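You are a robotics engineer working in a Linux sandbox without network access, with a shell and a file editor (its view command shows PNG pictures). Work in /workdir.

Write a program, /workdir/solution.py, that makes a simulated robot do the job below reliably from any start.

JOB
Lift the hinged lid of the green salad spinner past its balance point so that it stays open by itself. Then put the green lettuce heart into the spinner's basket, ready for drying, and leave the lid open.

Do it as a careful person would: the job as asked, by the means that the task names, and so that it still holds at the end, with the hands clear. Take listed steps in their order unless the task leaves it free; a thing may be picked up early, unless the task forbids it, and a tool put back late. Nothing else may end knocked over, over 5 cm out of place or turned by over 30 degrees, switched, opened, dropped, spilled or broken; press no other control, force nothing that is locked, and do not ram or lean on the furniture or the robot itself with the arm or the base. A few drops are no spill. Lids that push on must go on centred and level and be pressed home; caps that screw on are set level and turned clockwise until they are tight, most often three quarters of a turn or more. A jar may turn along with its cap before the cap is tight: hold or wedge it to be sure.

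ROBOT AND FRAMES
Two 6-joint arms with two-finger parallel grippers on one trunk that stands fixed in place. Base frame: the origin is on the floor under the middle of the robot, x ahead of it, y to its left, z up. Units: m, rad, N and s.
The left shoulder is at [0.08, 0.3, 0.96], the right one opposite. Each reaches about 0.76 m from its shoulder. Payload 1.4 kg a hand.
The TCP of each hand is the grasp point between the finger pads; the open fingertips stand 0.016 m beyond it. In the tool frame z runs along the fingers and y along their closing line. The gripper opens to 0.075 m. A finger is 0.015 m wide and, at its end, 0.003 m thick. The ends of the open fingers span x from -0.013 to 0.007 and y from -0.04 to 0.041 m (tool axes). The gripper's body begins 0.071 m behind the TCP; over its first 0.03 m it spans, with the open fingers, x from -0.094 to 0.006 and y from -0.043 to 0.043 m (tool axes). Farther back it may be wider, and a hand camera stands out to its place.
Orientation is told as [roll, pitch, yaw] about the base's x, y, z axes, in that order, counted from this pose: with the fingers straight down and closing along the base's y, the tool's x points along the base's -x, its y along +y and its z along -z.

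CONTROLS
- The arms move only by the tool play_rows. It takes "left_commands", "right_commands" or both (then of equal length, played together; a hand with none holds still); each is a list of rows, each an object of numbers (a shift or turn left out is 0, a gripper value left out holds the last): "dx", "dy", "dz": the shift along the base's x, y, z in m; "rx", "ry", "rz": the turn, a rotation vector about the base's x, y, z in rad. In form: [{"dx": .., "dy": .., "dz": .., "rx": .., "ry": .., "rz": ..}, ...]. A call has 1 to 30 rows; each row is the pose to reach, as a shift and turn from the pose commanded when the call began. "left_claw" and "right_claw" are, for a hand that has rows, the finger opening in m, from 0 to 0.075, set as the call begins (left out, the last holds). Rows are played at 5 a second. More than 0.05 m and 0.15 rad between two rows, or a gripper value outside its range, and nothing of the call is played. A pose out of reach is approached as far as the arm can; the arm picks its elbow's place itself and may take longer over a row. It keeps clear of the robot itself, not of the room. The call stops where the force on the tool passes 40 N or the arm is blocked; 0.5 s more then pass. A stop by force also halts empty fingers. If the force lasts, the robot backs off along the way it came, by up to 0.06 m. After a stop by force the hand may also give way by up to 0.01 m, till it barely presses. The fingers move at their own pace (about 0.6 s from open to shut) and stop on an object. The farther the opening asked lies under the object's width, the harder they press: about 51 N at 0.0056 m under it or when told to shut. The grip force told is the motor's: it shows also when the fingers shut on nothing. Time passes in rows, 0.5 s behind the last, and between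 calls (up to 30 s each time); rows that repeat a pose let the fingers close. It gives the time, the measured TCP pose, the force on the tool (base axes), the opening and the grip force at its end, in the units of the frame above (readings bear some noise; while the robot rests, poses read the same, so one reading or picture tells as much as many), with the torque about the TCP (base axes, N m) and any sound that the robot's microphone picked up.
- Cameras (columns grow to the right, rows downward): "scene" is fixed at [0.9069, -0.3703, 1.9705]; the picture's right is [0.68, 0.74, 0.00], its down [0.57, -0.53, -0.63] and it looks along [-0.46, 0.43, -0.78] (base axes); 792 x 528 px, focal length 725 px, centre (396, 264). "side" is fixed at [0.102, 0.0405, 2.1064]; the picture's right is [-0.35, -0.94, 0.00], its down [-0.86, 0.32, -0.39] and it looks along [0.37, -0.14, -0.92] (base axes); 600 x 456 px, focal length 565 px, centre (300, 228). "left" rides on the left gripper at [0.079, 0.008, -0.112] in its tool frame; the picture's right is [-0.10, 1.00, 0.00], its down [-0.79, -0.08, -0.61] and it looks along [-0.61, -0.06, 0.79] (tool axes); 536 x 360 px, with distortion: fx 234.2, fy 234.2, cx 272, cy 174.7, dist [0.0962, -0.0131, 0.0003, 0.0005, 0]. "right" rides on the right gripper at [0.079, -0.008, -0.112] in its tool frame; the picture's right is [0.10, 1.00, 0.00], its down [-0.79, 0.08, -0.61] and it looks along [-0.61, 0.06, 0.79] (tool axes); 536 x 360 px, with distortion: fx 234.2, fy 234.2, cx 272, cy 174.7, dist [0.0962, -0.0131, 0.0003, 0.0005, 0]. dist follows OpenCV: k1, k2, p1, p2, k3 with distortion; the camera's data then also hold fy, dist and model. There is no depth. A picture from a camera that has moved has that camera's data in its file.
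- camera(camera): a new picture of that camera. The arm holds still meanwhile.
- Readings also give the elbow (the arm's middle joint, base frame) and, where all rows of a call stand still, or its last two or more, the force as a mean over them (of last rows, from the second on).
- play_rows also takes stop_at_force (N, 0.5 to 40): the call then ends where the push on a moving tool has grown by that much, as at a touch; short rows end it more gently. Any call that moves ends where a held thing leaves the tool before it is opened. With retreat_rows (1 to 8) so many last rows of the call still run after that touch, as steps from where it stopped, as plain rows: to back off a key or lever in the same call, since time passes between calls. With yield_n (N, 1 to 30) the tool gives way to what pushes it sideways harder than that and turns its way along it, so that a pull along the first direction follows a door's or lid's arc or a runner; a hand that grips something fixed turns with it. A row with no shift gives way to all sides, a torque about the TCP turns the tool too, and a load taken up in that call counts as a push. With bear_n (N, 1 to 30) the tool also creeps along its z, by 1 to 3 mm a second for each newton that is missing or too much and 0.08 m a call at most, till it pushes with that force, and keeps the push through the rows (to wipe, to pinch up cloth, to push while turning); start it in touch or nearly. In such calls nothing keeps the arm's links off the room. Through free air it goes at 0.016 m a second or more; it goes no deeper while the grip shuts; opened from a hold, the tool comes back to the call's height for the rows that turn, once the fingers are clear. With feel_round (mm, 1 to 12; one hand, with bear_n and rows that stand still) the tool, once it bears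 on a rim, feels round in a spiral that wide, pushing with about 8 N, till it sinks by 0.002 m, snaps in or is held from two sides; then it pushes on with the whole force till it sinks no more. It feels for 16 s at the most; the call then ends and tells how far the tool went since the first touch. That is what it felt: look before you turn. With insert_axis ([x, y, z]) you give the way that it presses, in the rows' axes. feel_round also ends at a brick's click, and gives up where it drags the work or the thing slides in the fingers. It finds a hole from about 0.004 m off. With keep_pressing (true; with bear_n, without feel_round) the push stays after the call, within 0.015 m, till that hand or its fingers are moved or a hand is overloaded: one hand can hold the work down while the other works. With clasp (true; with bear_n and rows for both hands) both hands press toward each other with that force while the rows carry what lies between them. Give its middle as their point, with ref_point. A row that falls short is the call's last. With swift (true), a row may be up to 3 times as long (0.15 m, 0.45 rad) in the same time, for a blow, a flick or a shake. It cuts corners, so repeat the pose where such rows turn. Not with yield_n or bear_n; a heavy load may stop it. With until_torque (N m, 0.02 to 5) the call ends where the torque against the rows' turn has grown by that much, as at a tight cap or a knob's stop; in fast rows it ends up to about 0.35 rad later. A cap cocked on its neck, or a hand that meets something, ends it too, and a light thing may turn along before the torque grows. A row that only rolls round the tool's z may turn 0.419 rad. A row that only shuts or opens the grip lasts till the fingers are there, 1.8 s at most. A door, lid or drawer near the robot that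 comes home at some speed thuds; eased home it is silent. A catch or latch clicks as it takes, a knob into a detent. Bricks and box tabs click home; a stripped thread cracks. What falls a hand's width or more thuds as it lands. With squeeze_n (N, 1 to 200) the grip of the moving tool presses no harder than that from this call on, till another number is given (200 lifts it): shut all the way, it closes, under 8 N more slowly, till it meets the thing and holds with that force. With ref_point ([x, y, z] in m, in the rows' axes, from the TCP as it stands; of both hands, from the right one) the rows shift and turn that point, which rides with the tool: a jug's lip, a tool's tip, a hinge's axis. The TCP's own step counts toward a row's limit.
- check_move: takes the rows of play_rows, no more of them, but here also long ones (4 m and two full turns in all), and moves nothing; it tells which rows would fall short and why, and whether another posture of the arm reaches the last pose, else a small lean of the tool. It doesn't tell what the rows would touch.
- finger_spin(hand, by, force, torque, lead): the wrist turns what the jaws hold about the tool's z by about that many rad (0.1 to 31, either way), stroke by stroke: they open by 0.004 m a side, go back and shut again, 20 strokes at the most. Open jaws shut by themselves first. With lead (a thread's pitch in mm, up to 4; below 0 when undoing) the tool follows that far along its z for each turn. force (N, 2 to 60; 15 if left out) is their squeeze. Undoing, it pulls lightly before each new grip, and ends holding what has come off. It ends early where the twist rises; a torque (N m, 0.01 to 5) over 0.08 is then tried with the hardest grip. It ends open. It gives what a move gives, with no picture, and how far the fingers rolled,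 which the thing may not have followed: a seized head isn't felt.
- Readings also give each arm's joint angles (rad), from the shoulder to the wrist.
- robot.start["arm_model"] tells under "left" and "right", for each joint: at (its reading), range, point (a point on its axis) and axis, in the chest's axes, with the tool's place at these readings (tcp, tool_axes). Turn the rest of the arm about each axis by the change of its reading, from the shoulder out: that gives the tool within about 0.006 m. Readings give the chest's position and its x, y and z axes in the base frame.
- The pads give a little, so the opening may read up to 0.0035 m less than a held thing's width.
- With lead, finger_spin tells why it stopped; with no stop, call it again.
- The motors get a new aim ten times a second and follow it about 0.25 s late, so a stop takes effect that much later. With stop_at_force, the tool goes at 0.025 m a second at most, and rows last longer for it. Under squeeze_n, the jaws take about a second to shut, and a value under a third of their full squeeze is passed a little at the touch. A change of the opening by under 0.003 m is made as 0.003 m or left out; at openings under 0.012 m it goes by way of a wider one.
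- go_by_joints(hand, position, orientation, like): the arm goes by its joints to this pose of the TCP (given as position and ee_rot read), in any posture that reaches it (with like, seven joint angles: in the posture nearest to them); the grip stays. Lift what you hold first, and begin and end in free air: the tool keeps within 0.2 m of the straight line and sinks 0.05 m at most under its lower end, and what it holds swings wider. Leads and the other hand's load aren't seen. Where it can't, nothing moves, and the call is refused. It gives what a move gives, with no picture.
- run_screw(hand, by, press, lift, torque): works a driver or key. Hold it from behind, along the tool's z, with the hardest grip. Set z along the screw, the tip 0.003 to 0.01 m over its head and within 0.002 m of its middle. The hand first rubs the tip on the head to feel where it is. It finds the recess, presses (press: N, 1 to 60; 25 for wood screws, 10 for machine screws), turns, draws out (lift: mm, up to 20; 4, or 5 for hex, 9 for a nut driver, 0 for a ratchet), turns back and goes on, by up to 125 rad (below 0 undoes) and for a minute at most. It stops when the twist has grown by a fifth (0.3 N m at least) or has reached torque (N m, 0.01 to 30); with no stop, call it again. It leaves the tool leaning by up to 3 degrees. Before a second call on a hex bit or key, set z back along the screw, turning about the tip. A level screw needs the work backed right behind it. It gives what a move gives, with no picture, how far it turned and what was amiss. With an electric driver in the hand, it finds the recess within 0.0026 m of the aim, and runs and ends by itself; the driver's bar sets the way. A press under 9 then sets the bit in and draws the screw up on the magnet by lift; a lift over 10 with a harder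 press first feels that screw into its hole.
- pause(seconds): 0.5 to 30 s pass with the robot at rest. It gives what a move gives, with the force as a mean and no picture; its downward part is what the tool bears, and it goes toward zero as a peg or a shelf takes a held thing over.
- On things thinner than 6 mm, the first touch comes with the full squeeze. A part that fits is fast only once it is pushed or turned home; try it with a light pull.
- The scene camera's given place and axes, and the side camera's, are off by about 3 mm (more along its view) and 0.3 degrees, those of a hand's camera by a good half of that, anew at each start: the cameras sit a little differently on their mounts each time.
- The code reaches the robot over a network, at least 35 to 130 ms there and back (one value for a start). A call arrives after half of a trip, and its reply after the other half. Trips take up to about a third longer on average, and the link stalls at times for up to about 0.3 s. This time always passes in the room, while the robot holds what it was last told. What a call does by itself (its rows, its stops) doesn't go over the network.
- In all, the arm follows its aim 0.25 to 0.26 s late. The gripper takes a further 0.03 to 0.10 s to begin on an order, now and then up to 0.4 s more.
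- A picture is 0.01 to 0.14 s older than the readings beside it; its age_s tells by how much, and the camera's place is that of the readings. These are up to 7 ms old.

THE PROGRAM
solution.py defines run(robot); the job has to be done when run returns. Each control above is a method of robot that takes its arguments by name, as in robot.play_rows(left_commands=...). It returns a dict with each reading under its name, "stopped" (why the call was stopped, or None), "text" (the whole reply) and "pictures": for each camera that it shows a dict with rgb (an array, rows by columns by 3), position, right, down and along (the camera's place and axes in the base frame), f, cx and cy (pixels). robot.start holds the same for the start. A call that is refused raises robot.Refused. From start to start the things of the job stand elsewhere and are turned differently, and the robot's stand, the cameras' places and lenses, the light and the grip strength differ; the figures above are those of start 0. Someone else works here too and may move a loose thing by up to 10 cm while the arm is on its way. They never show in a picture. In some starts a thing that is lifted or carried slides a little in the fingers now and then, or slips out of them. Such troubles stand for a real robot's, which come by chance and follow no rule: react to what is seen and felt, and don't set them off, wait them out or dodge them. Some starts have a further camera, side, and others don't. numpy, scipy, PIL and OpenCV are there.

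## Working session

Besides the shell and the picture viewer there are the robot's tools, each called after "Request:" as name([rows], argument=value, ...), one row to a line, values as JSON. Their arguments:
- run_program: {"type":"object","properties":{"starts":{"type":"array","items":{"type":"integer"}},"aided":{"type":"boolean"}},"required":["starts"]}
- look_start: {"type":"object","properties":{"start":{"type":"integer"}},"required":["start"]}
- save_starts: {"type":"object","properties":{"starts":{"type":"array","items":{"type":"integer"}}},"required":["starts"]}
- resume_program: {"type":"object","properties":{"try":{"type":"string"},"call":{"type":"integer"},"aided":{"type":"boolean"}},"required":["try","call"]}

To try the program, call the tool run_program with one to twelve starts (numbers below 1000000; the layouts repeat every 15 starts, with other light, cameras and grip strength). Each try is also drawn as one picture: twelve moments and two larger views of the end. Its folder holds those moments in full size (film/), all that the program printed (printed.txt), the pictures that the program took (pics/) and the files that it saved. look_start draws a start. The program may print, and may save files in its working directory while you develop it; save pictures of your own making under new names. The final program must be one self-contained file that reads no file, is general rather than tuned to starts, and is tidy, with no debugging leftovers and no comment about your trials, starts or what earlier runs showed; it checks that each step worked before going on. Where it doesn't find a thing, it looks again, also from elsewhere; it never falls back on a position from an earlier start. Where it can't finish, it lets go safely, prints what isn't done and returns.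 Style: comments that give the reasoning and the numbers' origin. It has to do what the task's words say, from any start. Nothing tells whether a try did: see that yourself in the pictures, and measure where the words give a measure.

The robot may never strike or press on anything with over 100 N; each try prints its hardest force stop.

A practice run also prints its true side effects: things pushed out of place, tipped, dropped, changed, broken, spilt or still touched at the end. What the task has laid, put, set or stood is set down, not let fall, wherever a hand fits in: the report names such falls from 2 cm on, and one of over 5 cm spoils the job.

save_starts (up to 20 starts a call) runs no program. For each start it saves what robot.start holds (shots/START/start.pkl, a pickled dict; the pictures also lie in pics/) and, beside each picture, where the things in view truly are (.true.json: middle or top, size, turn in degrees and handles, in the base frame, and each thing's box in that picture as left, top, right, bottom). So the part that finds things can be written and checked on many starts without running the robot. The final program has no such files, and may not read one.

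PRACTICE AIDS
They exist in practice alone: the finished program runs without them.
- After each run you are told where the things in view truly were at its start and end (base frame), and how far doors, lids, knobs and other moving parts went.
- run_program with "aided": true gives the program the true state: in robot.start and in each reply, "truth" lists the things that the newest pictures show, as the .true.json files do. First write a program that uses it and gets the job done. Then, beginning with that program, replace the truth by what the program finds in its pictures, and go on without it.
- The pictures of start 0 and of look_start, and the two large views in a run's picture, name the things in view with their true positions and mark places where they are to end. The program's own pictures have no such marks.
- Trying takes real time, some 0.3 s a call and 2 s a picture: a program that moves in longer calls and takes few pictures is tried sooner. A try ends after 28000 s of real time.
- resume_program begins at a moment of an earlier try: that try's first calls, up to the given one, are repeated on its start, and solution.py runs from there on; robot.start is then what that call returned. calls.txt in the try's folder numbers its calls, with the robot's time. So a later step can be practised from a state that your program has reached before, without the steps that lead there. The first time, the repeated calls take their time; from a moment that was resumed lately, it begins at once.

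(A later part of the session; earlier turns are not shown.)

```bash
cd /workdir && cat src/5_job.py
```

```text
# ---------------------------------------------------------------- the job
HANDLE_SQUEEZE, LETTUCE_SQUEEZE = 20, 11  # N; the lettuce keeps a dent from about 14 N on
LID_OPEN = 93 * DEG                       # clearly past the balance point
ATTEMPTS = 8


def believable(fit):
    """Outlines that are in place find 0.6 to 0.95 of their edges, misplaced ones under 0.3."""
    return fit.support.max() > 0.45 and fit.surprise < 30


class Job:
    def __init__(self, robot):
        self.robot, self.belief = robot, Belief()
        self.arms = {hand: Arm(robot, hand, self.belief) for hand in BASE}
        self.spinner = Spinner(self.belief)
        self.lettuce = Lettuce(self.belief, self.spinner)
        self.planner = Planner(self.arms, self.spinner, self.lettuce)
        self.fixed = [name for name in ("scene", "side") if name in robot.start["pictures"]]
        self.picked = None  # the plan of the last grip on the lettuce, and where it lay
        self.lettuce_in = False

    @property
    def lid_open(self):
        return self.spinner.known and self.spinner.state[3] > LID_OPEN

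    # Moving about
    def go(self, arm, goal):
        arm.follow(self.planner.route(arm, goal), CARRYING if self.lettuce.holder == arm.hand else BRISK)

    def go_to(self, arm, tcp, tool):
        goal, margin = arm.joints(tcp, tool)
        if margin < -0.02:
            raise Setback(f"the {arm.hand} arm can't reach a pose it needs")
        self.go(arm, np.clip(goal, Q_LOW, Q_HIGH))

    def free_arms(self):
        return [arm for arm in self.arms.values() if arm.hand != self.lettuce.holder]

    def rest(self, arm):
        """Drawn back, raised and turned outward, an arm is clear of the table and hides little.
        One that holds the lettuce stays over the table."""
        goal = np.array([0.45 * np.sign(BASE[arm.hand][1]), -0.45, 1.45, 1.3, 0, 0])
        if length(arm.q - goal) > 0.15 and arm in self.free_arms():
            self.go(arm, goal)

    def clear_hands(self):
        for arm in self.free_arms():
            low = CLUTTER + 0.06 - arm.pose()[0][2]
            if low > 0:  # a hand that hangs by the table's edge first goes straight up
                arm.shift(vector(0, 0, low), BRISK)
            self.rest(arm)

    # Looking
    def look(self, *cameras):
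        views = []
        for name in cameras:
            picture = self.robot.camera(camera=name)["pictures"][name]
            if name in self.arms:
                self.arms[name].read_camera(picture)
            views.append(View(name, picture, self.arms, self.belief.x))
        return views

    def look_at(self, arm, target, **how):
        self.rest(self.planner.other(arm))
        self.go(arm, self.planner.viewpoint(arm, target, **how))
        return self.look(arm.hand)

    def nearest_arm(self, point):
        return min(self.free_arms(), key=lambda arm: length(BASE[arm.hand][:2] - point[:2]))

    def update(self, fit):
        if believable(fit):
            self.belief.accept(fit)
        return believable(fit)

    def update_by_best(self, fits):
        return any(self.update(fit) for fit in sorted(fits, key=lambda fit: -fit.support.sum()))

    def check(self, thing, views):
        """A hand's view tells where the thing is from that hand, and that it hasn't been moved.
        Where it shows too little, the fixed cameras can still vouch for the latter."""
        if not (self.update(self.belief.fit(thing, views))
                or self.update(self.belief.fit(thing, views + self.look(*self.fixed)))):
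            raise Setback(f"the {thing.name} isn't where it was")

    def seek(self, thing, views):
        """Searches these views for the thing, wherever it may be now."""
        return self.update_by_best([self.belief.fit_anew(thing, views, *start) for start in thing.search(views)])

    def find(self, thing, height):
        """Looks with the fixed cameras, and failing that over the table with the hands'."""
        views = self.look(*self.fixed)
        spots = list(vector([0.55, 0.65, 0.47, 0.55, 0.55, 0.55], [0, 0.22, 0.22, -0.25, 0.45, -0.48], height))
        while not self.seek(thing, views):
            if not spots:
                raise Setback(f"the {thing.name} is nowhere to be seen")
            spot = spots.pop(0)
            views = self.look_at(self.nearest_arm(spot), spot)
        return views

    def find_spinner(self):
        self.spinner.known = False
        views = self.find(self.spinner, BOWL_TOP)
        if self.spinner.state[3] < 8 * DEG:
            self.spinner.find_handle(views)
            self.update(self.belief.fit(self.spinner, views))
        self.spinner.known = True

    def lid_moved(self, angle, doubt):
        """The spinner stands loose, so working its lid may also shift and turn it a little."""
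        self.belief.reset(slice(LID_ANGLE, LID_ANGLE + 1), angle, [doubt])
        self.belief.loosen(SPINNER, [0.003, 0.003, 1.5 * DEG, 0])

    # The lid
    def open_lid(self):
        if self.spinner.state[3] > HANDOVER - 5 * DEG:  # it stands ajar already, held by its hinge
            push = min((self.planner.plan_pushing(arm, first=self.spinner.state[3]) for arm in self.arms.values()),
                       key=lambda plan: plan.cost)
            self.survey_lid(push.arm)
            self.reach_under_lid(push)
        else:
            lift, push = self.planner.plan_opening()
            self.survey_lid(push.arm)
            self.survey_lid(lift.arm)
            self.take_handle(lift)
            try:
                self.raise_lid(lift)
                self.reach_under_lid(push)
            except Setback:
                self.lower_lid(lift)
                raise
            self.let_go_of_handle(lift.arm)
        self.push_lid_over(push)

    def survey_lid(self, arm):
        """This look shows the arm's error before the hand comes near."""
        hinge, axes = lid_frame(self.spinner.state)
        self.check(self.spinner, self.look_at(arm, hinge + axes @ LID_MIDDLE, steep=25 * DEG))

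    def handle_pose(self, lift, back=0.0):
        tcps, tools = self.planner.lifting_poses(lift.values, self.spinner.state[3:].clip(0))
        return tcps[0] - back * tools[0][:, 2], tools[0]

    def take_handle(self, lift):
        arm = lift.arm
        arm.open()
        self.go_to(arm, *self.handle_pose(lift, 0.06))
        self.check(self.spinner, self.look(arm.hand))
        try:
            arm.trace(*self.handle_pose(lift, 0.03), within=0.003)
            self.check(self.spinner, self.look(arm.hand))
            arm.trace(*self.handle_pose(lift), within=0.002)
            arm.grip(HANDLE_SQUEEZE)
            self.feel_handle(arm)
        except Setback:
            self.let_go_of_handle(arm)
            raise

    def feel_handle(self, arm):
        if abs(arm.gap - 2 * HANDLE_HALF[1]) > 0.005:
            raise Setback("the handle isn't between the fingers")

    def raise_lid(self, lift):
        lift.arm.trace(*self.planner.lifting_poses(lift.values, np.linspace(self.spinner.state[3], HANDOVER, 6)[1:]))
        self.lid_moved(HANDOVER - 2 * DEG, 3 * DEG)  # the arm sags under the lid
        self.feel_handle(lift.arm)

    def lower_lid(self, lift):
        """Rather than let it fall shut."""
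        try:
            if lift.arm.gap > HANDLE_HALF[1]:
                lift.arm.trace(*self.planner.lifting_poses(lift.values, np.linspace(self.spinner.state[3], 0, 6)))
        finally:
            self.lid_moved(0, 3 * DEG)
            self.let_go_of_handle(lift.arm)

    def let_go_of_handle(self, arm):
        arm.open()
        arm.back_off(0.07, CARRYING)
        self.rest(arm)

    def pushing_pose(self, push, below, back=0.0):
        """The pose with the fingertips this angle below the lid as it stands."""
        tcps, tools = self.planner.pushing_poses(push.values, self.spinner.state[3:] - below)
        return tcps[0] - back * tools[0][:, 2], tools[0]

    def reach_under_lid(self, push):
        """The fingertips stop just short of the lid: pushing a lid that is held would shove the spinner."""
        arm = push.arm
        arm.set_gap(0.0)
        self.go_to(arm, *self.pushing_pose(push, HEADROOM, 0.08))
        try:
            self.check(self.spinner, self.look(arm.hand))
            arm.trace(*self.pushing_pose(push, HEADROOM, 0.04), CARRYING)
            arm.trace(*self.pushing_pose(push, HEADROOM), CARRYING)
            self.check(self.spinner, self.look(arm.hand))
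            arm.trace(*self.pushing_pose(push, 2.5 * DEG), within=0.004)
        except Setback:
            self.leave_lid(arm)
            raise

    def leave_lid(self, arm):
        arm.back_off(0.06, CARRYING)
        arm.open()

    def push_lid_over(self, push):
        """The soft arm gives way to the hinge's friction; what the lid lacks is pushed for again."""
        arm, aim = push.arm, LID_AIM
        angles = np.arange(self.spinner.state[3], aim, 6 * DEG)[1:]
        try:
            for _ in range(3):
                arm.trace(*self.planner.pushing_poses(push.values, np.r_[angles, aim]))
                self.lid_moved(min(aim - 2 * DEG, LID_STOP), 4 * DEG)
                self.check(self.spinner, self.look(arm.hand, *self.fixed))
                if self.spinner.state[3] > LID_AIM - 2 * DEG:
                    break
                angles, aim = [], aim + min(LID_AIM - self.spinner.state[3], 5 * DEG)
        finally:
            self.leave_lid(arm)
        self.rest(arm)
        self.lid_moved(self.spinner.state[3], 2 * DEG)
        self.check(self.spinner, self.look(*self.fixed))
        if not self.lid_open:
            raise Setback("the lid doesn't stay open by itself")

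    # The lettuce
    def locate_lettuce(self):
        views = self.find(self.lettuce, TABLE + LYING)
        close = self.look_at(self.nearest_arm(self.lettuce.state), self.lettuce.state[:3])
        if not self.seek(self.lettuce, close):
            raise Setback("the lettuce doesn't show from close by")
        return close + views

    def take_lettuce(self):
        """If it lies so that no grip would suit the basket, it is first laid down another way round."""
        for turns_left in (2, 1, 0):
            views = self.locate_lettuce()
            grips = self.planner.possible_grips()
            plan = self.planner.plan_picking(grips)
            # A cost of 6 stands for about 0.009 m of room and a drop of 0.02 m.
            if plan.cost < 6 or not turns_left:
                break
            turn = self.planner.plan_turning(grips, self.lettuce.clutter(views))
            if turn.cost > plan.cost - 1:
                break
            self.pick(turn)
            self.lay_on_table(turn, vector(*turn.values[5:7], TABLE + LYING, turn.values[7], 0))
        self.pick(plan)

    def picking_pose(self, plan, step):
        tcps, tools = self.planner.picking_poses(plan.arm, plan.values[None])
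        return tcps[0, step], tools[0, step]

    def pick(self, plan):
        """The jaws open only 0.015 m wider than the lettuce, so the hand comes in with a look at each step."""
        arm = plan.arm
        self.rest(self.planner.other(arm))
        arm.open()
        self.go_to(arm, *self.picking_pose(plan, 3))
        try:
            for step in (2, 1, 0):
                self.belief.loosen(LETTUCE, [0.001, 0.001, 0, 2 * DEG, 0])
                self.check(self.lettuce, self.look(arm.hand))
                arm.trace(*self.picking_pose(plan, step), within=0.0025)
            arm.grip(LETTUCE_SQUEEZE)
            self.picked = plan, self.lettuce.state * (1, 1, 1, 1, 0)
            self.lettuce.holder, self.lettuce.gripped_at = arm.hand, arm.pose()
            self.feel_lettuce(arm)
        except Setback:
            arm.open()
            arm.back_off(0.06, CARRYING)
            raise
        arm.shift(vector(0, 0, 0.07))
        self.feel_lettuce(arm)

    def feel_lettuce(self, arm):
        if not 0.035 < arm.gap < 0.0735:
            self.lettuce.holder = None
            raise Setback("the lettuce isn't between the fingers")

    def see_in_hand(self, arm, views):
        """It may slide or swing between the fingers. Gives its middle and axis in tool axes."""
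        self.feel_lettuce(arm)
        spread = np.array([0.003, 0.003, 0.003, 4 * DEG, 6 * DEG])
        if not self.update(self.belief.fit_anew(self.lettuce, views, self.lettuce.state, spread)):
            self.update_by_best([self.belief.fit_anew(self.lettuce, views, self.lettuce.swung(angle), 2 * spread)
                                 for angle in np.arange(-70, 71, 35) * DEG])
        middle, axes = self.lettuce.in_tool(self.belief.x)
        return middle, axes[:, 0]

    def let_go_of_lettuce(self, arm):
        arm.set_gap(min(arm.gap + 0.006, OPEN))  # it slides down between the jaws rather than falls
        self.lettuce.holder = None
        arm.open()

    def lay_on_table(self, plan, there):
        arm = plan.arm
        tcps, tools = (poses[0] for poses in self.planner.picking_poses(arm, plan.values[None], there))
        self.go(arm, arm.leaning(tcps[0] + (0, 0, 0.06), tools[0]))
        self.see_in_hand(arm, self.look(arm.hand))
        core = placed(tcps[0], tools[0], placed(*self.lettuce.in_tool(self.belief.x), CORE))
        tcps = tcps + (0, 0, max(TABLE + LYING - CORE_RADII.max() - (core[:, 2] - CORE_RADII).min(), -0.005))
        arm.trace(tcps[0], tools[0], within=0.003)
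        self.let_go_of_lettuce(arm)
        arm.trace(tcps[1:], tools[1:], CARRYING)
        self.rest(arm)

    def put_back(self):
        if self.lettuce.holder:
            self.lay_on_table(*self.picked)

    def lay_in_basket(self):
        def poses():
            return (part[0] for part in self.planner.placing_poses(arm, plan.values[None], *held))

        arm = self.arms[self.lettuce.holder]
        held = self.see_in_hand(arm, self.look(arm.hand))
        plan = self.planner.plan_placing(arm, *held)
        tcps, tools = poses()
        self.go_to(arm, tcps[-1], tools[-1])
        reached = len(tcps) - 1
        try:
            for step in (3, 0):  # a look from above the basket, and one with the lettuce half way in
                views = self.look(arm.hand)
                held = self.see_in_hand(arm, views)
                self.check(self.spinner, views)
                plan = self.planner.plan_placing(arm, *held, near=plan)
                tcps, tools = poses()
                way, reached = np.arange(reached - 1, step - 1, -1), step
                arm.trace(tcps[way], tools[way], within=0.003)
                self.feel_lettuce(arm)
            self.let_go_of_lettuce(arm)
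        finally:
            if reached < len(tcps) - 1:
                arm.trace(tcps[reached + 1:], tools[reached + 1:])

    def look_into_basket(self):
        """From above: are there leaves in it, and is the lid still open?"""
        middle = vector(*self.spinner.state[:2], FLOOR + 2 * LYING)
        views = self.look_at(self.nearest_arm(middle), middle, steep=60 * DEG)
        self.lid_moved(self.spinner.state[3], 2 * DEG)
        self.check(self.spinner, views)
        self.lettuce_in = self.lettuce.share_in_basket(views[0]) > 0.25

    def do(self):
        """Does what is still to be done."""
        if self.lettuce.holder:
            self.feel_lettuce(self.arms[self.lettuce.holder])
        self.clear_hands()
        self.find_spinner()
        if not self.lid_open:
            self.put_back()
            self.open_lid()
        if self.picked and not self.lettuce.holder:  # it may have got into the basket already
            self.look_into_basket()
        if not self.lettuce_in:
            if not self.lettuce.holder:
                self.take_lettuce()
            self.lay_in_basket()
            self.look_into_basket()

    def leave(self):
        for step in (self.put_back, self.clear_hands):
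            try:
                step()
            except Setback as why:
                print(f"While leaving: {why}.")


def run(robot):
    job = Job(robot)
    for _ in range(ATTEMPTS):
        try:
            job.do()
        except Setback as why:
            print(f"Setback: {why}.")
        if job.lid_open and job.lettuce_in:
            break
    job.leave()
    print("The lid stands open." if job.lid_open else "Not done: the lid isn't seen to stand open.")
    print("The lettuce lies in the basket." if job.lettuce_in else "Not done: the lettuce isn't seen in the basket.")
```

```bash
cd /workdir && cat src/3_arm.py src/4_plan.py
```

```text
# ---------------------------------------------------------------- moving
class Setback(Exception):
    """A step did not work. The job is taken up again from what can be seen then."""


# The longest step (m, rad) from one row to the next; rows are 0.2 s apart.
BRISK, CARRYING, SLOW = (0.035, 0.13), (0.02, 0.08), (0.008, 0.04)


class Arm:
    """Works in read joints; the belief turns true poses into them and back."""

    def __init__(self, robot, hand, belief):
        self.robot, self.hand, self.belief = robot, hand, belief
        tcp, tool = self.read(robot.start)
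        place, axes = camera_pose(robot.start["pictures"][hand])
        self.mount = (place - tcp) @ tool, tool.T @ axes
        belief.add_arm(hand, self.q)

    def read(self, reply):
        tcp = np.array(reply[self.hand + "_position"], float)
        tool = Rot.from_euler("xyz", reply[self.hand + "_ee_rot"]).as_matrix() @ DOWN
        self.q, self.gap = inverse(self.hand, tcp, tool)[0], reply[self.hand + "_finger_gap"]
        return tcp, tool

    def read_camera(self, picture):
        """A picture comes without readings, but its camera's place tells them."""
        place, axes = camera_pose(picture)
        tool = axes @ self.mount[1].T
        self.q = inverse(self.hand, place - tool @ self.mount[0], tool)[0]

    def pose(self):
        return true_pose(self.hand, self.q, self.belief.x)

    def joints(self, tcp, tool):
        """Joints for true poses, and their margin (rad) to the nearest limit or to a stretched arm."""
        error = self.belief.x[ERRORS[self.hand]]
        q, bend = inverse(self.hand, tcp - error[6:], tool)
        q = q - error[:6]
        return q, np.minimum(np.minimum(q - Q_LOW, Q_HIGH - q).min(-1), (bend - 0.25) / 2)

    def leaning(self, tcp, tool):
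        """Joints that reach this point with the tool leaning outward no more than the wrist needs."""
        turn, leans = rot("z", bearing(self.hand, tcp)), np.arange(0, 60, 2) * DEG
        q, margin = self.joints(tcp, turn @ rot("y", -leans) @ turn.T @ tool)
        return np.clip(q[np.argmax(np.minimum(margin, 0.05) - 0.05 * leans)], Q_LOW, Q_HIGH)

    def spheres(self, q, gap):
        error = self.belief.x[ERRORS[self.hand]]
        centres, radii = body(self.hand, q + error[:6], gap)
        return centres + error[6:], radii

    def play(self, postures, claw=None, **options):
        """Plays one row for each posture. The rows count from the pose read, not from the pose
        commanded, so that the arm's sag, which lies between the two, is made up for by itself."""
        if claw is not None:
            options[self.hand + "_claw"] = claw
        for first in range(0, len(postures), 30):
            before = self.q
            here, tool = forward(self.hand, before)[:2]
            tcps, tools = forward(self.hand, np.array(postures[first:first + 30]))[:2]
            steps = np.c_[tcps - here, Rot.from_matrix(tools @ tool.T).as_rotvec()]
            rows = [dict(zip(("dx", "dy", "dz", "rx", "ry", "rz"), step)) for step in steps.tolist()]
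            try:
                reply = self.robot.play_rows(**{self.hand + "_commands": rows}, **options)
            except self.robot.Refused as why:
                raise Setback(f"a move of the {self.hand} arm was refused: {why}")
            self.read(reply)
            self.belief.arm_moved(self.hand, length(self.q - before))
            if reply["stopped"]:
                raise Setback(f"the {self.hand} arm was stopped: {reply['stopped']}")

    def follow(self, postures, pace):
        """Goes through these postures, evenly in the joints from one to the next."""
        corners = np.r_[[self.q], postures]
        fine = np.linspace(corners[:-1], corners[1:], 40, endpoint=False, axis=1).reshape(-1, 6)
        fine = np.r_[fine, corners[-1:]]
        tcps, tools = forward(self.hand, fine)[:2]
        turns = Rot.from_matrix(tools[1:] @ np.swapaxes(tools[:-1], 1, 2)).magnitude()
        rows = np.r_[0, np.cumsum(np.maximum(length(np.diff(tcps, axis=0)) / pace[0], turns / pace[1]) + 1e-9)]
        at = np.linspace(0, rows[-1], int(rows[-1]) + 2)[1:]
        self.play(np.stack([np.interp(at, rows, joint) for joint in fine.T], 1))

    def trace(self, tcps, tools, pace=SLOW, within=None):
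        """Goes through true poses. Friction leaves the tool up to 0.01 m short of the last one, so
        it is aimed at again until it is within the distance asked. Where aiming again gains nothing,
        the tool touches something, and more of it would only wind up the soft joints."""
        postures, margins = self.joints(np.reshape(tcps, (-1, 3)), np.reshape(tools, (-1, 3, 3)))
        if margins.min() < -0.02:
            raise Setback(f"the {self.hand} arm can't reach a pose it needs")
        postures = np.clip(postures, Q_LOW, Q_HIGH)
        self.follow(postures, pace)
        before = self.q + 1
        for _ in range(0 if within is None else 3):
            goal, now, then = forward(self.hand, np.array([postures[-1], self.q, before]))[0]
            if length(goal - now) < within or length(now - then) < 0.2 * length(goal - now):
                break
            before = self.q
            self.follow(postures[-1:], SLOW)

    def shift(self, by, pace=SLOW):
        """Moves straight by this much."""
        tcp, tool = self.pose()
        self.follow([self.leaning(tcp + share * by, tool) for share in (0.25, 0.5, 0.75, 1)], pace)

    def back_off(self, distance, pace=SLOW):
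        self.shift(-distance * self.pose()[1][:, 2], pace)

    def grip(self, force):
        """Under a force limit the jaws take a second or two to shut."""
        self.play([self.q] * 10, claw=0.0, squeeze_n=force)

    def set_gap(self, gap):
        self.play([self.q] * 4, claw=gap)

    def open(self):
        if self.gap < OPEN - 0.002:
            self.set_gap(OPEN)


# ---------------------------------------------------------------- planning
def lack(value, wanted, scale):
    """The cost of having less than is wanted, at the worst point of a path: 1 for a lack of one scale."""
    return (np.maximum(wanted - value.reshape(len(value), -1).min(1), 0) / scale) ** 2


def minimise(cost, bounds, count=400, rounds=20):
    """Differential evolution. The cost takes a stack of guesses; gives the best and its cost."""
    random = np.random.default_rng(0)
    low, high = np.array(bounds, float).T
    guesses = random.uniform(low, high, (4 * count, len(low)))
    costs = cost(guesses)
    for _ in range(rounds):
        best = np.argsort(costs)[:count // 5]
        guesses, costs = guesses[best], costs[best]
        a, b, c = (guesses[random.integers(n, size=count)] for n in (len(best) // 3, len(best), len(best)))
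        young = np.clip(a + random.uniform(0.2, 0.9, (count, 1)) * (b - c), low, high)
        guesses, costs = np.r_[guesses, young], np.r_[costs, cost(young)]
    return guesses[costs.argmin()], costs.min()


def narrowed(bounds, near):
    """Bounds for mending a plan rather than making a new one."""
    low, high = np.array(bounds, float).T
    return np.c_[np.maximum(low, near - 0.06 * (high - low)), np.minimum(high, near + 0.06 * (high - low))]


def way_out(hand, tcp, tool, back, up, lean):
    """Poses (n, k) that leave n poses by k steps back along the fingers and up. Higher up the wrist
    can't bend so far down, so the tool leans outward by the angles given."""
    turn = rot("z", bearing(hand, tcp))[:, None]
    tcps = tcp[:, None] - back[..., None] * tool[:, None, :, 2] + vector(0, 0, up)
    return tcps, turn @ rot("y", -lean) @ np.swapaxes(turn, -1, -2) @ tool[:, None]


# The handle is held at this lid angle while the other hand goes under the lid; the opening, 0.08 m
# high there, takes the shut fingers with 0.025 m to spare above them.
HANDOVER, HEADROOM = 32 * DEG, 9 * DEG
LID_AIM = 98 * DEG  # the balance point is near 88 degrees, but the hinge's friction holds the lid there
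# The lettuce is gripped a little towards its stem. At its middle it leaves each finger only 0.004 m;
# much farther out, its weight swings it round in so light a grip.
GRIP_AT = -0.012

Plan = namedtuple("Plan", "cost arm values")


class Planner:
    """Chooses poses by the belief as it stands. A plan is a few numbers from which the poses follow,
    so that they move along with every later correction of the belief."""
    PLACING = [(5 * DEG, 70 * DEG), (-45 * DEG, 45 * DEG), (-115 * DEG, 115 * DEG),  # tilt, side, roll
               (-0.04, 0.04), (-0.04, 0.04), (0.001, 0.045),  # the lettuce's x and y in the basket, its drop
               (0.015, 0.05), (0, 40 * DEG)]                  # the way out: back, lean
    PICKING = [(-0.016, 0.0), (-35 * DEG, 60 * DEG), (-30 * DEG, 30 * DEG),  # along its axis, pitch, roll
               (0, 30 * DEG)]                                                # lean on the way out

    def __init__(self, arms, spinner, lettuce):
        self.arms, self.spinner, self.lettuce = arms, spinner, lettuce

    def other(self, arm):
        return next(other for other in self.arms.values() if other is not arm)

    def to_spinner(self, points):
        """Distance from the spinner without its lid, taken as solid."""
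        state = self.spinner.state
        solid = signed_distance(length(points[..., :2] - state[:2]) - BOWL_RADIUS, points[..., 2] - BOWL_TOP)
        return np.minimum(solid, to_wall(points, state))

    def free_room(self, arm, q):
        """How far an arm and its load stay from everything, for moves through the air."""
        centres, radii = arm.spheres(q, OPEN)
        if self.lettuce.holder == arm.hand:
            core = placed(*self.lettuce.in_tool(arm.belief.x), CORE)
            centres = np.concatenate([centres, placed(*true_pose(arm.hand, q, arm.belief.x), core)], -2)
            radii = np.r_[radii, CORE_RADII]
        other = self.other(arm)
        room = [signed_distance(SEARCH_X[0] - centres[..., 0], centres[..., 2] - CLUTTER),
                to_spheres(centres, *other.spheres(other.q, other.gap))]
        if self.spinner.known:
            room += [self.to_spinner(centres), to_lid(centres, self.spinner.state)]
        else:  # it could be anywhere on the table
            room.append(signed_distance(SEARCH_X[0] + 0.1 - centres[..., 0], centres[..., 2] - BOWL_TOP - 0.04))
        return (np.min(room, 0) - radii).min(-1)

    def route(self, arm, goal):
        """Postures that lead to the goal: straight in the joints, or by way of one more."""
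        def path(via):
            return np.concatenate([np.linspace(arm.q, via, 7, axis=1)[:, 1:], np.linspace(via, goal, 7, axis=1)[:, 1:-1]], 1)

        def cost(via):
            tight = np.maximum(0.05 - self.free_room(arm, path(via)), 0) / 0.02
            return (tight ** 2).sum(1) + length(via - arm.q) ** 2 + length(via - goal) ** 2

        middle = (arm.q + goal) / 2
        wanted = min(0.04, self.free_room(arm, np.array([arm.q, goal])).min() - 0.005)
        if self.free_room(arm, path(middle[None])).min() > wanted:
            return [goal]
        bounds = np.c_[np.maximum(middle - 0.8, Q_LOW + (0.1, 0.1, 0.5, 0.1, 0.1, 0.1)), np.minimum(middle + 0.8, Q_HIGH - 0.1)]
        via = minimise(cost, bounds, count=100, rounds=12)[0]
        if self.free_room(arm, path(via[None])).min() < min(0.01, wanted):
            raise Setback(f"the {arm.hand} arm finds no free way")
        return [via, goal]

    def viewpoint(self, arm, target, steep=40 * DEG):
        """A posture from which the hand camera sees the target from 0.3 m and this steeply from above.
        The picture's free part lies 15 degrees from the fingers' direction, and far to both sides."""
        def posture(p):
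            tool = tool_axes(bearing(arm.hand, target), p[:, 0], p[:, 2], p[:, 1])
            sight = apply(tool @ rot("x", p[:, 3]), rot("y", -15 * DEG)[:, 2])
            return *arm.joints(target - p[:, 4:] * sight - apply(tool, arm.mount[0]), tool), sight

        def cost(p):
            q, margin, sight = posture(p)
            return (lack(margin, 0.12, 0.02) + lack(self.free_room(arm, q), 0.06, 0.01)
                    + lack(-np.arcsin(sight[:, 2]), steep, 10 * DEG) + ((p[:, 4] - 0.3) / 0.06) ** 2
                    + p[:, 1] ** 2 * 4 + p[:, 2] ** 2 / 4 + p[:, 3] ** 2 * 4)

        bounds = [(0, 90 * DEG), (-40 * DEG, 40 * DEG), (-110 * DEG, 110 * DEG), (-35 * DEG, 35 * DEG), (0.2, 0.55)]
        return np.clip(posture(minimise(cost, bounds, count=200)[0][None])[0][0], Q_LOW + 0.03, Q_HIGH - 0.03)

    # The lid
    def lifting_poses(self, p, angles):
        """The handle is pinched by its ends. The jaws then close along the hinge, so the handle can
        turn between them, and the tool's tilt (p: with the lid shut, at the handover) is free."""
        state = self.spinner.state
        hinge, axes = lid_frame(state, angles)
        tools = tool_axes(state[2], p[..., :1] + (p[..., 1:] - p[..., :1]) * angles / HANDOVER)
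        return np.broadcast_to(hinge + apply(axes, HANDLE + (0.002, 0, 0.003)), tools.shape[:-1]), tools

    def plan_lifting(self, arm):
        angles = np.array([0, 0, 0.5, 1, 1]) * HANDOVER
        back = np.array([0.06, 0, 0, 0, 0.07])[:, None]

        def cost(p):
            tcps, tools = self.lifting_poses(p, angles)
            q, margin = arm.joints(tcps - back * tools[..., 2], tools)
            centres, radii = arm.spheres(q, 2 * HANDLE_HALF[1])
            return (lack(margin, 0.15, 0.05) + lack(to_lid(centres, self.spinner.state, angles) - radii, 0.007, 0.003)
                    + lack(self.to_spinner(centres) - radii, 0.012, 0.005) + (p[:, 1] - p[:, 0] - HANDOVER / 2) ** 2)

        values, value = minimise(cost, [(65 * DEG, 90 * DEG), (75 * DEG, 115 * DEG)], count=100, rounds=8)
        return Plan(value, arm, values)

    def pushing_poses(self, p, angles):
        """The shut fingertips bear on the lid's underside. p: their place on it (two numbers) and the
        tool's heading and tilt, first at the handover and then with the lid open, and its roll."""
        share = ((angles - HANDOVER) / (LID_AIM - HANDOVER)).clip(0, 1)[:, None]
        now = p[..., None, :4] * (1 - share) + p[..., None, 4:8] * share
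        tools = tool_axes(now[..., 2], now[..., 3], p[..., 8:])
        hinge, axes = lid_frame(self.spinner.state, angles)
        # The tips make a face of 0.02 by 0.006 m, of which the corner nearest to the lid touches.
        corner = np.abs((axes[:, None, :, 2] @ tools)[..., 0, :2]) @ (0.01, 0.003)
        touch = hinge + apply(axes, LID_MIDDLE + vector(now[..., 0], now[..., 1], -LID_HALF - corner))
        return touch - apply(tools, (-0.003, 0, FINGERTIP)), tools

    def plan_pushing(self, arm, lifter=None, first=HANDOVER):
        """first is the lid's angle while the hand goes under it; lifter, the spheres of what holds it."""
        lids = np.r_[first, first, np.linspace(first, LID_AIM, 5), LID_AIM]
        angles = lids - np.r_[HEADROOM, HEADROOM, np.zeros(6)]
        back = np.r_[0.08, np.zeros(6), 0.06][:, None]

        def cost(p):
            tcps, tools = self.pushing_poses(p, angles)
            q, margin = arm.joints(tcps - back * tools[..., 2], tools)
            centres, radii = arm.spheres(q, 0.0)
            to_the_lid = to_lid(centres, self.spinner.state, lids) - radii
            spot = p[:, :8].reshape(-1, 2, 4)[..., :2]
            total = (lack(margin, 0.15, 0.04) + lack(self.to_spinner(centres) - radii, 0.025, 0.008)
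                     + lack(to_the_lid[:, :2], 0.02, 0.005) + lack(to_the_lid[:, 2:, BEHIND_TIPS], 0.014, 0.005)
                     + lack(to_the_lid[:, 2:, 4:8], 0.005, 0.003) + lack(LID_RADIUS - length(spot), 0.035, 0.008)
                     # Far from the hinge and near the middle line the least force shoves the loose spinner.
                     + lack(-spot[..., 0], 0.05, 0.04) + (spot[..., 1] ** 2).sum(1) / 0.1 ** 2
                     + 0.2 * (length(np.diff(q, axis=1)) ** 2).sum(1))
            if lifter is not None:
                total += lack(to_spheres(centres[:, :3], *lifter) - radii, 0.04, 0.01)
            return total

        heading = bearing(arm.hand, self.spinner.state)
        end = [(-0.09, 0.03), (-0.09, 0.09), (heading - 0.9, heading + 0.9), (60 * DEG, 135 * DEG)]
        values, value = minimise(cost, end + end + [(-100 * DEG, 100 * DEG)], count=250)
        return Plan(value, arm, values)

    def plan_opening(self):
        """Plans for the lifting and the pushing hand, with the arms shared out in the better way."""
        options = []
        for arm in self.arms.values():
            lift = self.plan_lifting(arm)
            q = arm.joints(*self.lifting_poses(lift.values, np.array([HANDOVER])))[0][0]
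            options.append((lift, self.plan_pushing(self.other(arm), arm.spheres(q, OPEN))))
        return min(options, key=lambda plans: plans[0].cost + plans[1].cost)

    # The lettuce
    def placing_poses(self, arm, p, middle, axis):
        """From the pose that sets the lettuce down, out to the one over the basket.
        middle and axis are the lettuce's in tool axes."""
        state = self.spinner.state
        tool = tool_axes(bearing(arm.hand, state), p[:, 0], p[:, 2], p[:, 1])
        touching = (CORE_RADII - CORE[:, 0] * apply(tool, axis)[:, 2:]).max(1) - CORE_RADII.max() + LYING
        tcp = vector(state[0] + p[:, 3], state[1] + p[:, 4], FLOOR + touching + p[:, 5]) - apply(tool, middle)
        back, up = p[:, 6:7] * np.array([0, 0.5, 1, 1, 1, 1]), np.array([0, 0, 0, 0.035, 0.075, 0.125])
        return way_out(arm.hand, tcp, tool, back, up, p[:, 7:] * (back / 2 + up) / 0.15)

    def placing_faults(self, arm, p, middle, axis):
        """The margin of the joints, the room round the hand and round the lettuce, and how far the
        lettuce's middle sinks when it is let go."""
        state = self.spinner.state
        tcps, tools = self.placing_poses(arm, p, middle, axis)
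        q, margin = arm.joints(tcps, tools)
        centres, radii = arm.spheres(q, OPEN)
        # A fingertip that meets the floor does no harm, so the floor counts as 0.012 m lower.
        over_floor = np.where(length(centres[..., :2] - state[:2]) < BOWL_RADIUS, centres[..., 2] - FLOOR + 0.012, 1)
        room = np.minimum(np.minimum(to_wall(centres, state), to_lid(centres, state)), over_floor) - radii
        core = placed(tcps, tools, (middle[..., None, :] + CORE[:, :1] * axis[..., None, :])[..., None, :, :])
        sinks = (tcps[:, 0] + apply(tools[:, 0], middle))[:, 2] - FLOOR - LYING
        return margin, room, np.minimum(to_wall(core, state), to_lid(core, state)) - CORE_RADII, sinks

    def placing_cost(self, *plan):
        margin, hand_room, lettuce_room, sinks = self.placing_faults(*plan)
        return (lack(margin, 0.1, 0.03) + lack(hand_room, 0.016, 0.005) + lack(lettuce_room, 0.009, 0.005)
                + (sinks / 0.012) ** 2)

    def placing_bounds(self):
        """The hand fits with its camera to the left, to the right or below: each is tried for itself."""
        return [self.PLACING[:2] + [(low * DEG, high * DEG)] + self.PLACING[3:]
                for low, high in ((-115, -40), (-40, 40), (40, 115))]

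    def plan_placing(self, arm, middle, axis, near=None):
        ranges = self.placing_bounds() if near is None else [narrowed(self.PLACING, near.values)]
        found = [minimise(lambda p: self.placing_cost(arm, p, middle, axis), bounds, count=300) for bounds in ranges]
        values, value = min(found, key=lambda result: result[1])
        return Plan(value, arm, values)

    @staticmethod
    def grasp(p):
        """TCP and tool axes in the lettuce's frame. p[4] turns the camera to the stem (0) or away (pi)."""
        tool = rot("x", p[:, 2]) @ tool_axes(p[:, 4], p[:, 1])
        return vector(p[:, 0], 0, 0) - 0.002 * tool[..., 2], tool

    def in_grasp(self, p):
        """The lettuce's middle and axis in tool axes."""
        tcp, tool = self.grasp(p)
        return -apply(np.swapaxes(tool, 1, 2), tcp), tool[:, 0]

    def picking_poses(self, arm, p, lying=None):
        """From the grip out to the pose for the first close look."""
        middle, axes = self.lettuce.frame(self.lettuce.state * (1, 1, 1, 1, 0) if lying is None else lying)
        tcp, tool = self.grasp(p)
        back = np.array([0, 0.025, 0.055, 0.11])
        return way_out(arm.hand, middle + apply(axes, tcp), axes @ tool, back, 0 * back, p[:, 3:4] * back / 0.11)

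    def picking_cost(self, arm, p, lying=None):
        tcps, tools = self.picking_poses(arm, p, lying)
        q, margin = arm.joints(tcps, tools)
        centres, radii = arm.spheres(q, OPEN)
        frame = self.lettuce.frame(self.lettuce.state if lying is None else lying)
        core = placed(*frame, CORE)[..., None, None, :, :]
        to_lettuce = (length(centres[..., BEHIND_FINGERS, None, :] - core) - CORE_RADII).min(-1) - radii[BEHIND_FINGERS]
        to_spinner = np.minimum(self.to_spinner(centres), to_lid(centres, self.spinner.state)) - radii
        height = centres[..., 2] - radii
        # Other things lie on the table, though hardly within 0.1 m of the lettuce.
        afar = (length(centres[..., :2] - frame[0][..., None, None, :2]) > 0.1) & (centres[..., 0] > SEARCH_X[0])
        return (lack(margin, 0.1, 0.03) + lack(height[..., :-4], TABLE + 0.012, 0.003) + lack(to_spinner, 0.02, 0.006)
                + lack(to_lettuce, 0.012, 0.005) + lack(np.where(afar, height, 2), CLUTTER, 0.025)
                + ((p[:, 0] - GRIP_AT) / 0.006) ** 2 + (p[:, 2] / (20 * DEG)) ** 2)

    def possible_grips(self):
        """The arms and flips with which the lettuce can be taken at all, the easiest first."""
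        plans = []
        for arm in self.arms.values():
            for flip in (0, np.pi):
                values, value = minimise(lambda p: self.picking_cost(arm, p), self.PICKING + [(flip, flip)], 100, 12)
                plans.append(Plan(value, arm, values))
        plans = sorted((plan for plan in plans if plan.cost < 40), key=lambda plan: plan.cost)
        if not plans:
            raise Setback("no hand can get at the lettuce")
        return plans

    def plan_picking(self, grips):
        """The grip is chosen together with the way into the basket: the hand is nearly as big as
        the basket, and only some grips let the lettuce down to its floor."""
        best = None
        for least, arm, grip in grips:
            def cost(p):
                return self.picking_cost(arm, p) + self.placing_cost(arm, p[:, 5:], *self.in_grasp(p))

            for bounds in self.placing_bounds() if best is None or least < best.cost else []:
                values, value = minimise(cost, self.PICKING + [(grip[4], grip[4])] + bounds, 300, 25)
                if best is None or value < best.cost:
                    best = Plan(value, arm, values)
        return best

    def plan_turning(self, grips, clutter):
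        """A grip and a bare place where the lettuce can be laid so that it can be taken well there:
        from a slant, with the camera on the stem's side, which lets the leafy end go ahead into
        the basket. Values: the grip (5), x, y and yaw of the place, and the second grip (5)."""
        good = np.array([[GRIP_AT, 40 * DEG, 0, 0, 0]])
        middle, axis = self.in_grasp(good)
        last = min((self.plan_placing(arm, middle[0], axis[0]) for arm in self.arms.values()), key=lambda plan: plan.cost)
        here, best = self.lettuce.state, None
        for _, arm, grip in grips[:2]:
            def cost(p):
                there = vector(p[:, 5], p[:, 6], TABLE + LYING, p[:, 7], 0)
                core = placed(*self.lettuce.frame(there), CORE)
                return (self.picking_cost(arm, p) + self.picking_cost(arm, p, there)
                        + self.picking_cost(last.arm, p[:, 8:], there) + clutter(core).max(1) * 10
                        + lack(self.to_spinner(core) - CORE_RADII, 0.035, 0.008)
                        + (length(there[:, :2] - here[:2]) / 0.15) ** 2)

            place = [(max(here[0] - 0.3, SEARCH_X[0] + 0.12), here[0] + 0.05), (here[1] - 0.25, here[1] + 0.25)]
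            second = [(GRIP_AT, GRIP_AT), (36 * DEG, 50 * DEG)] + self.PICKING[2:] + [(0, 0)]
            for turn in ((-np.pi, 0), (0, np.pi)):
                bounds = self.PICKING + [(grip[4], grip[4])] + place + [here[3] + np.array(turn)] + second
                values, value = minimise(cost, bounds, 300, 25)
                if best is None or value + last.cost < best.cost:
                    best = Plan(value + last.cost, arm, values)
        return best
```

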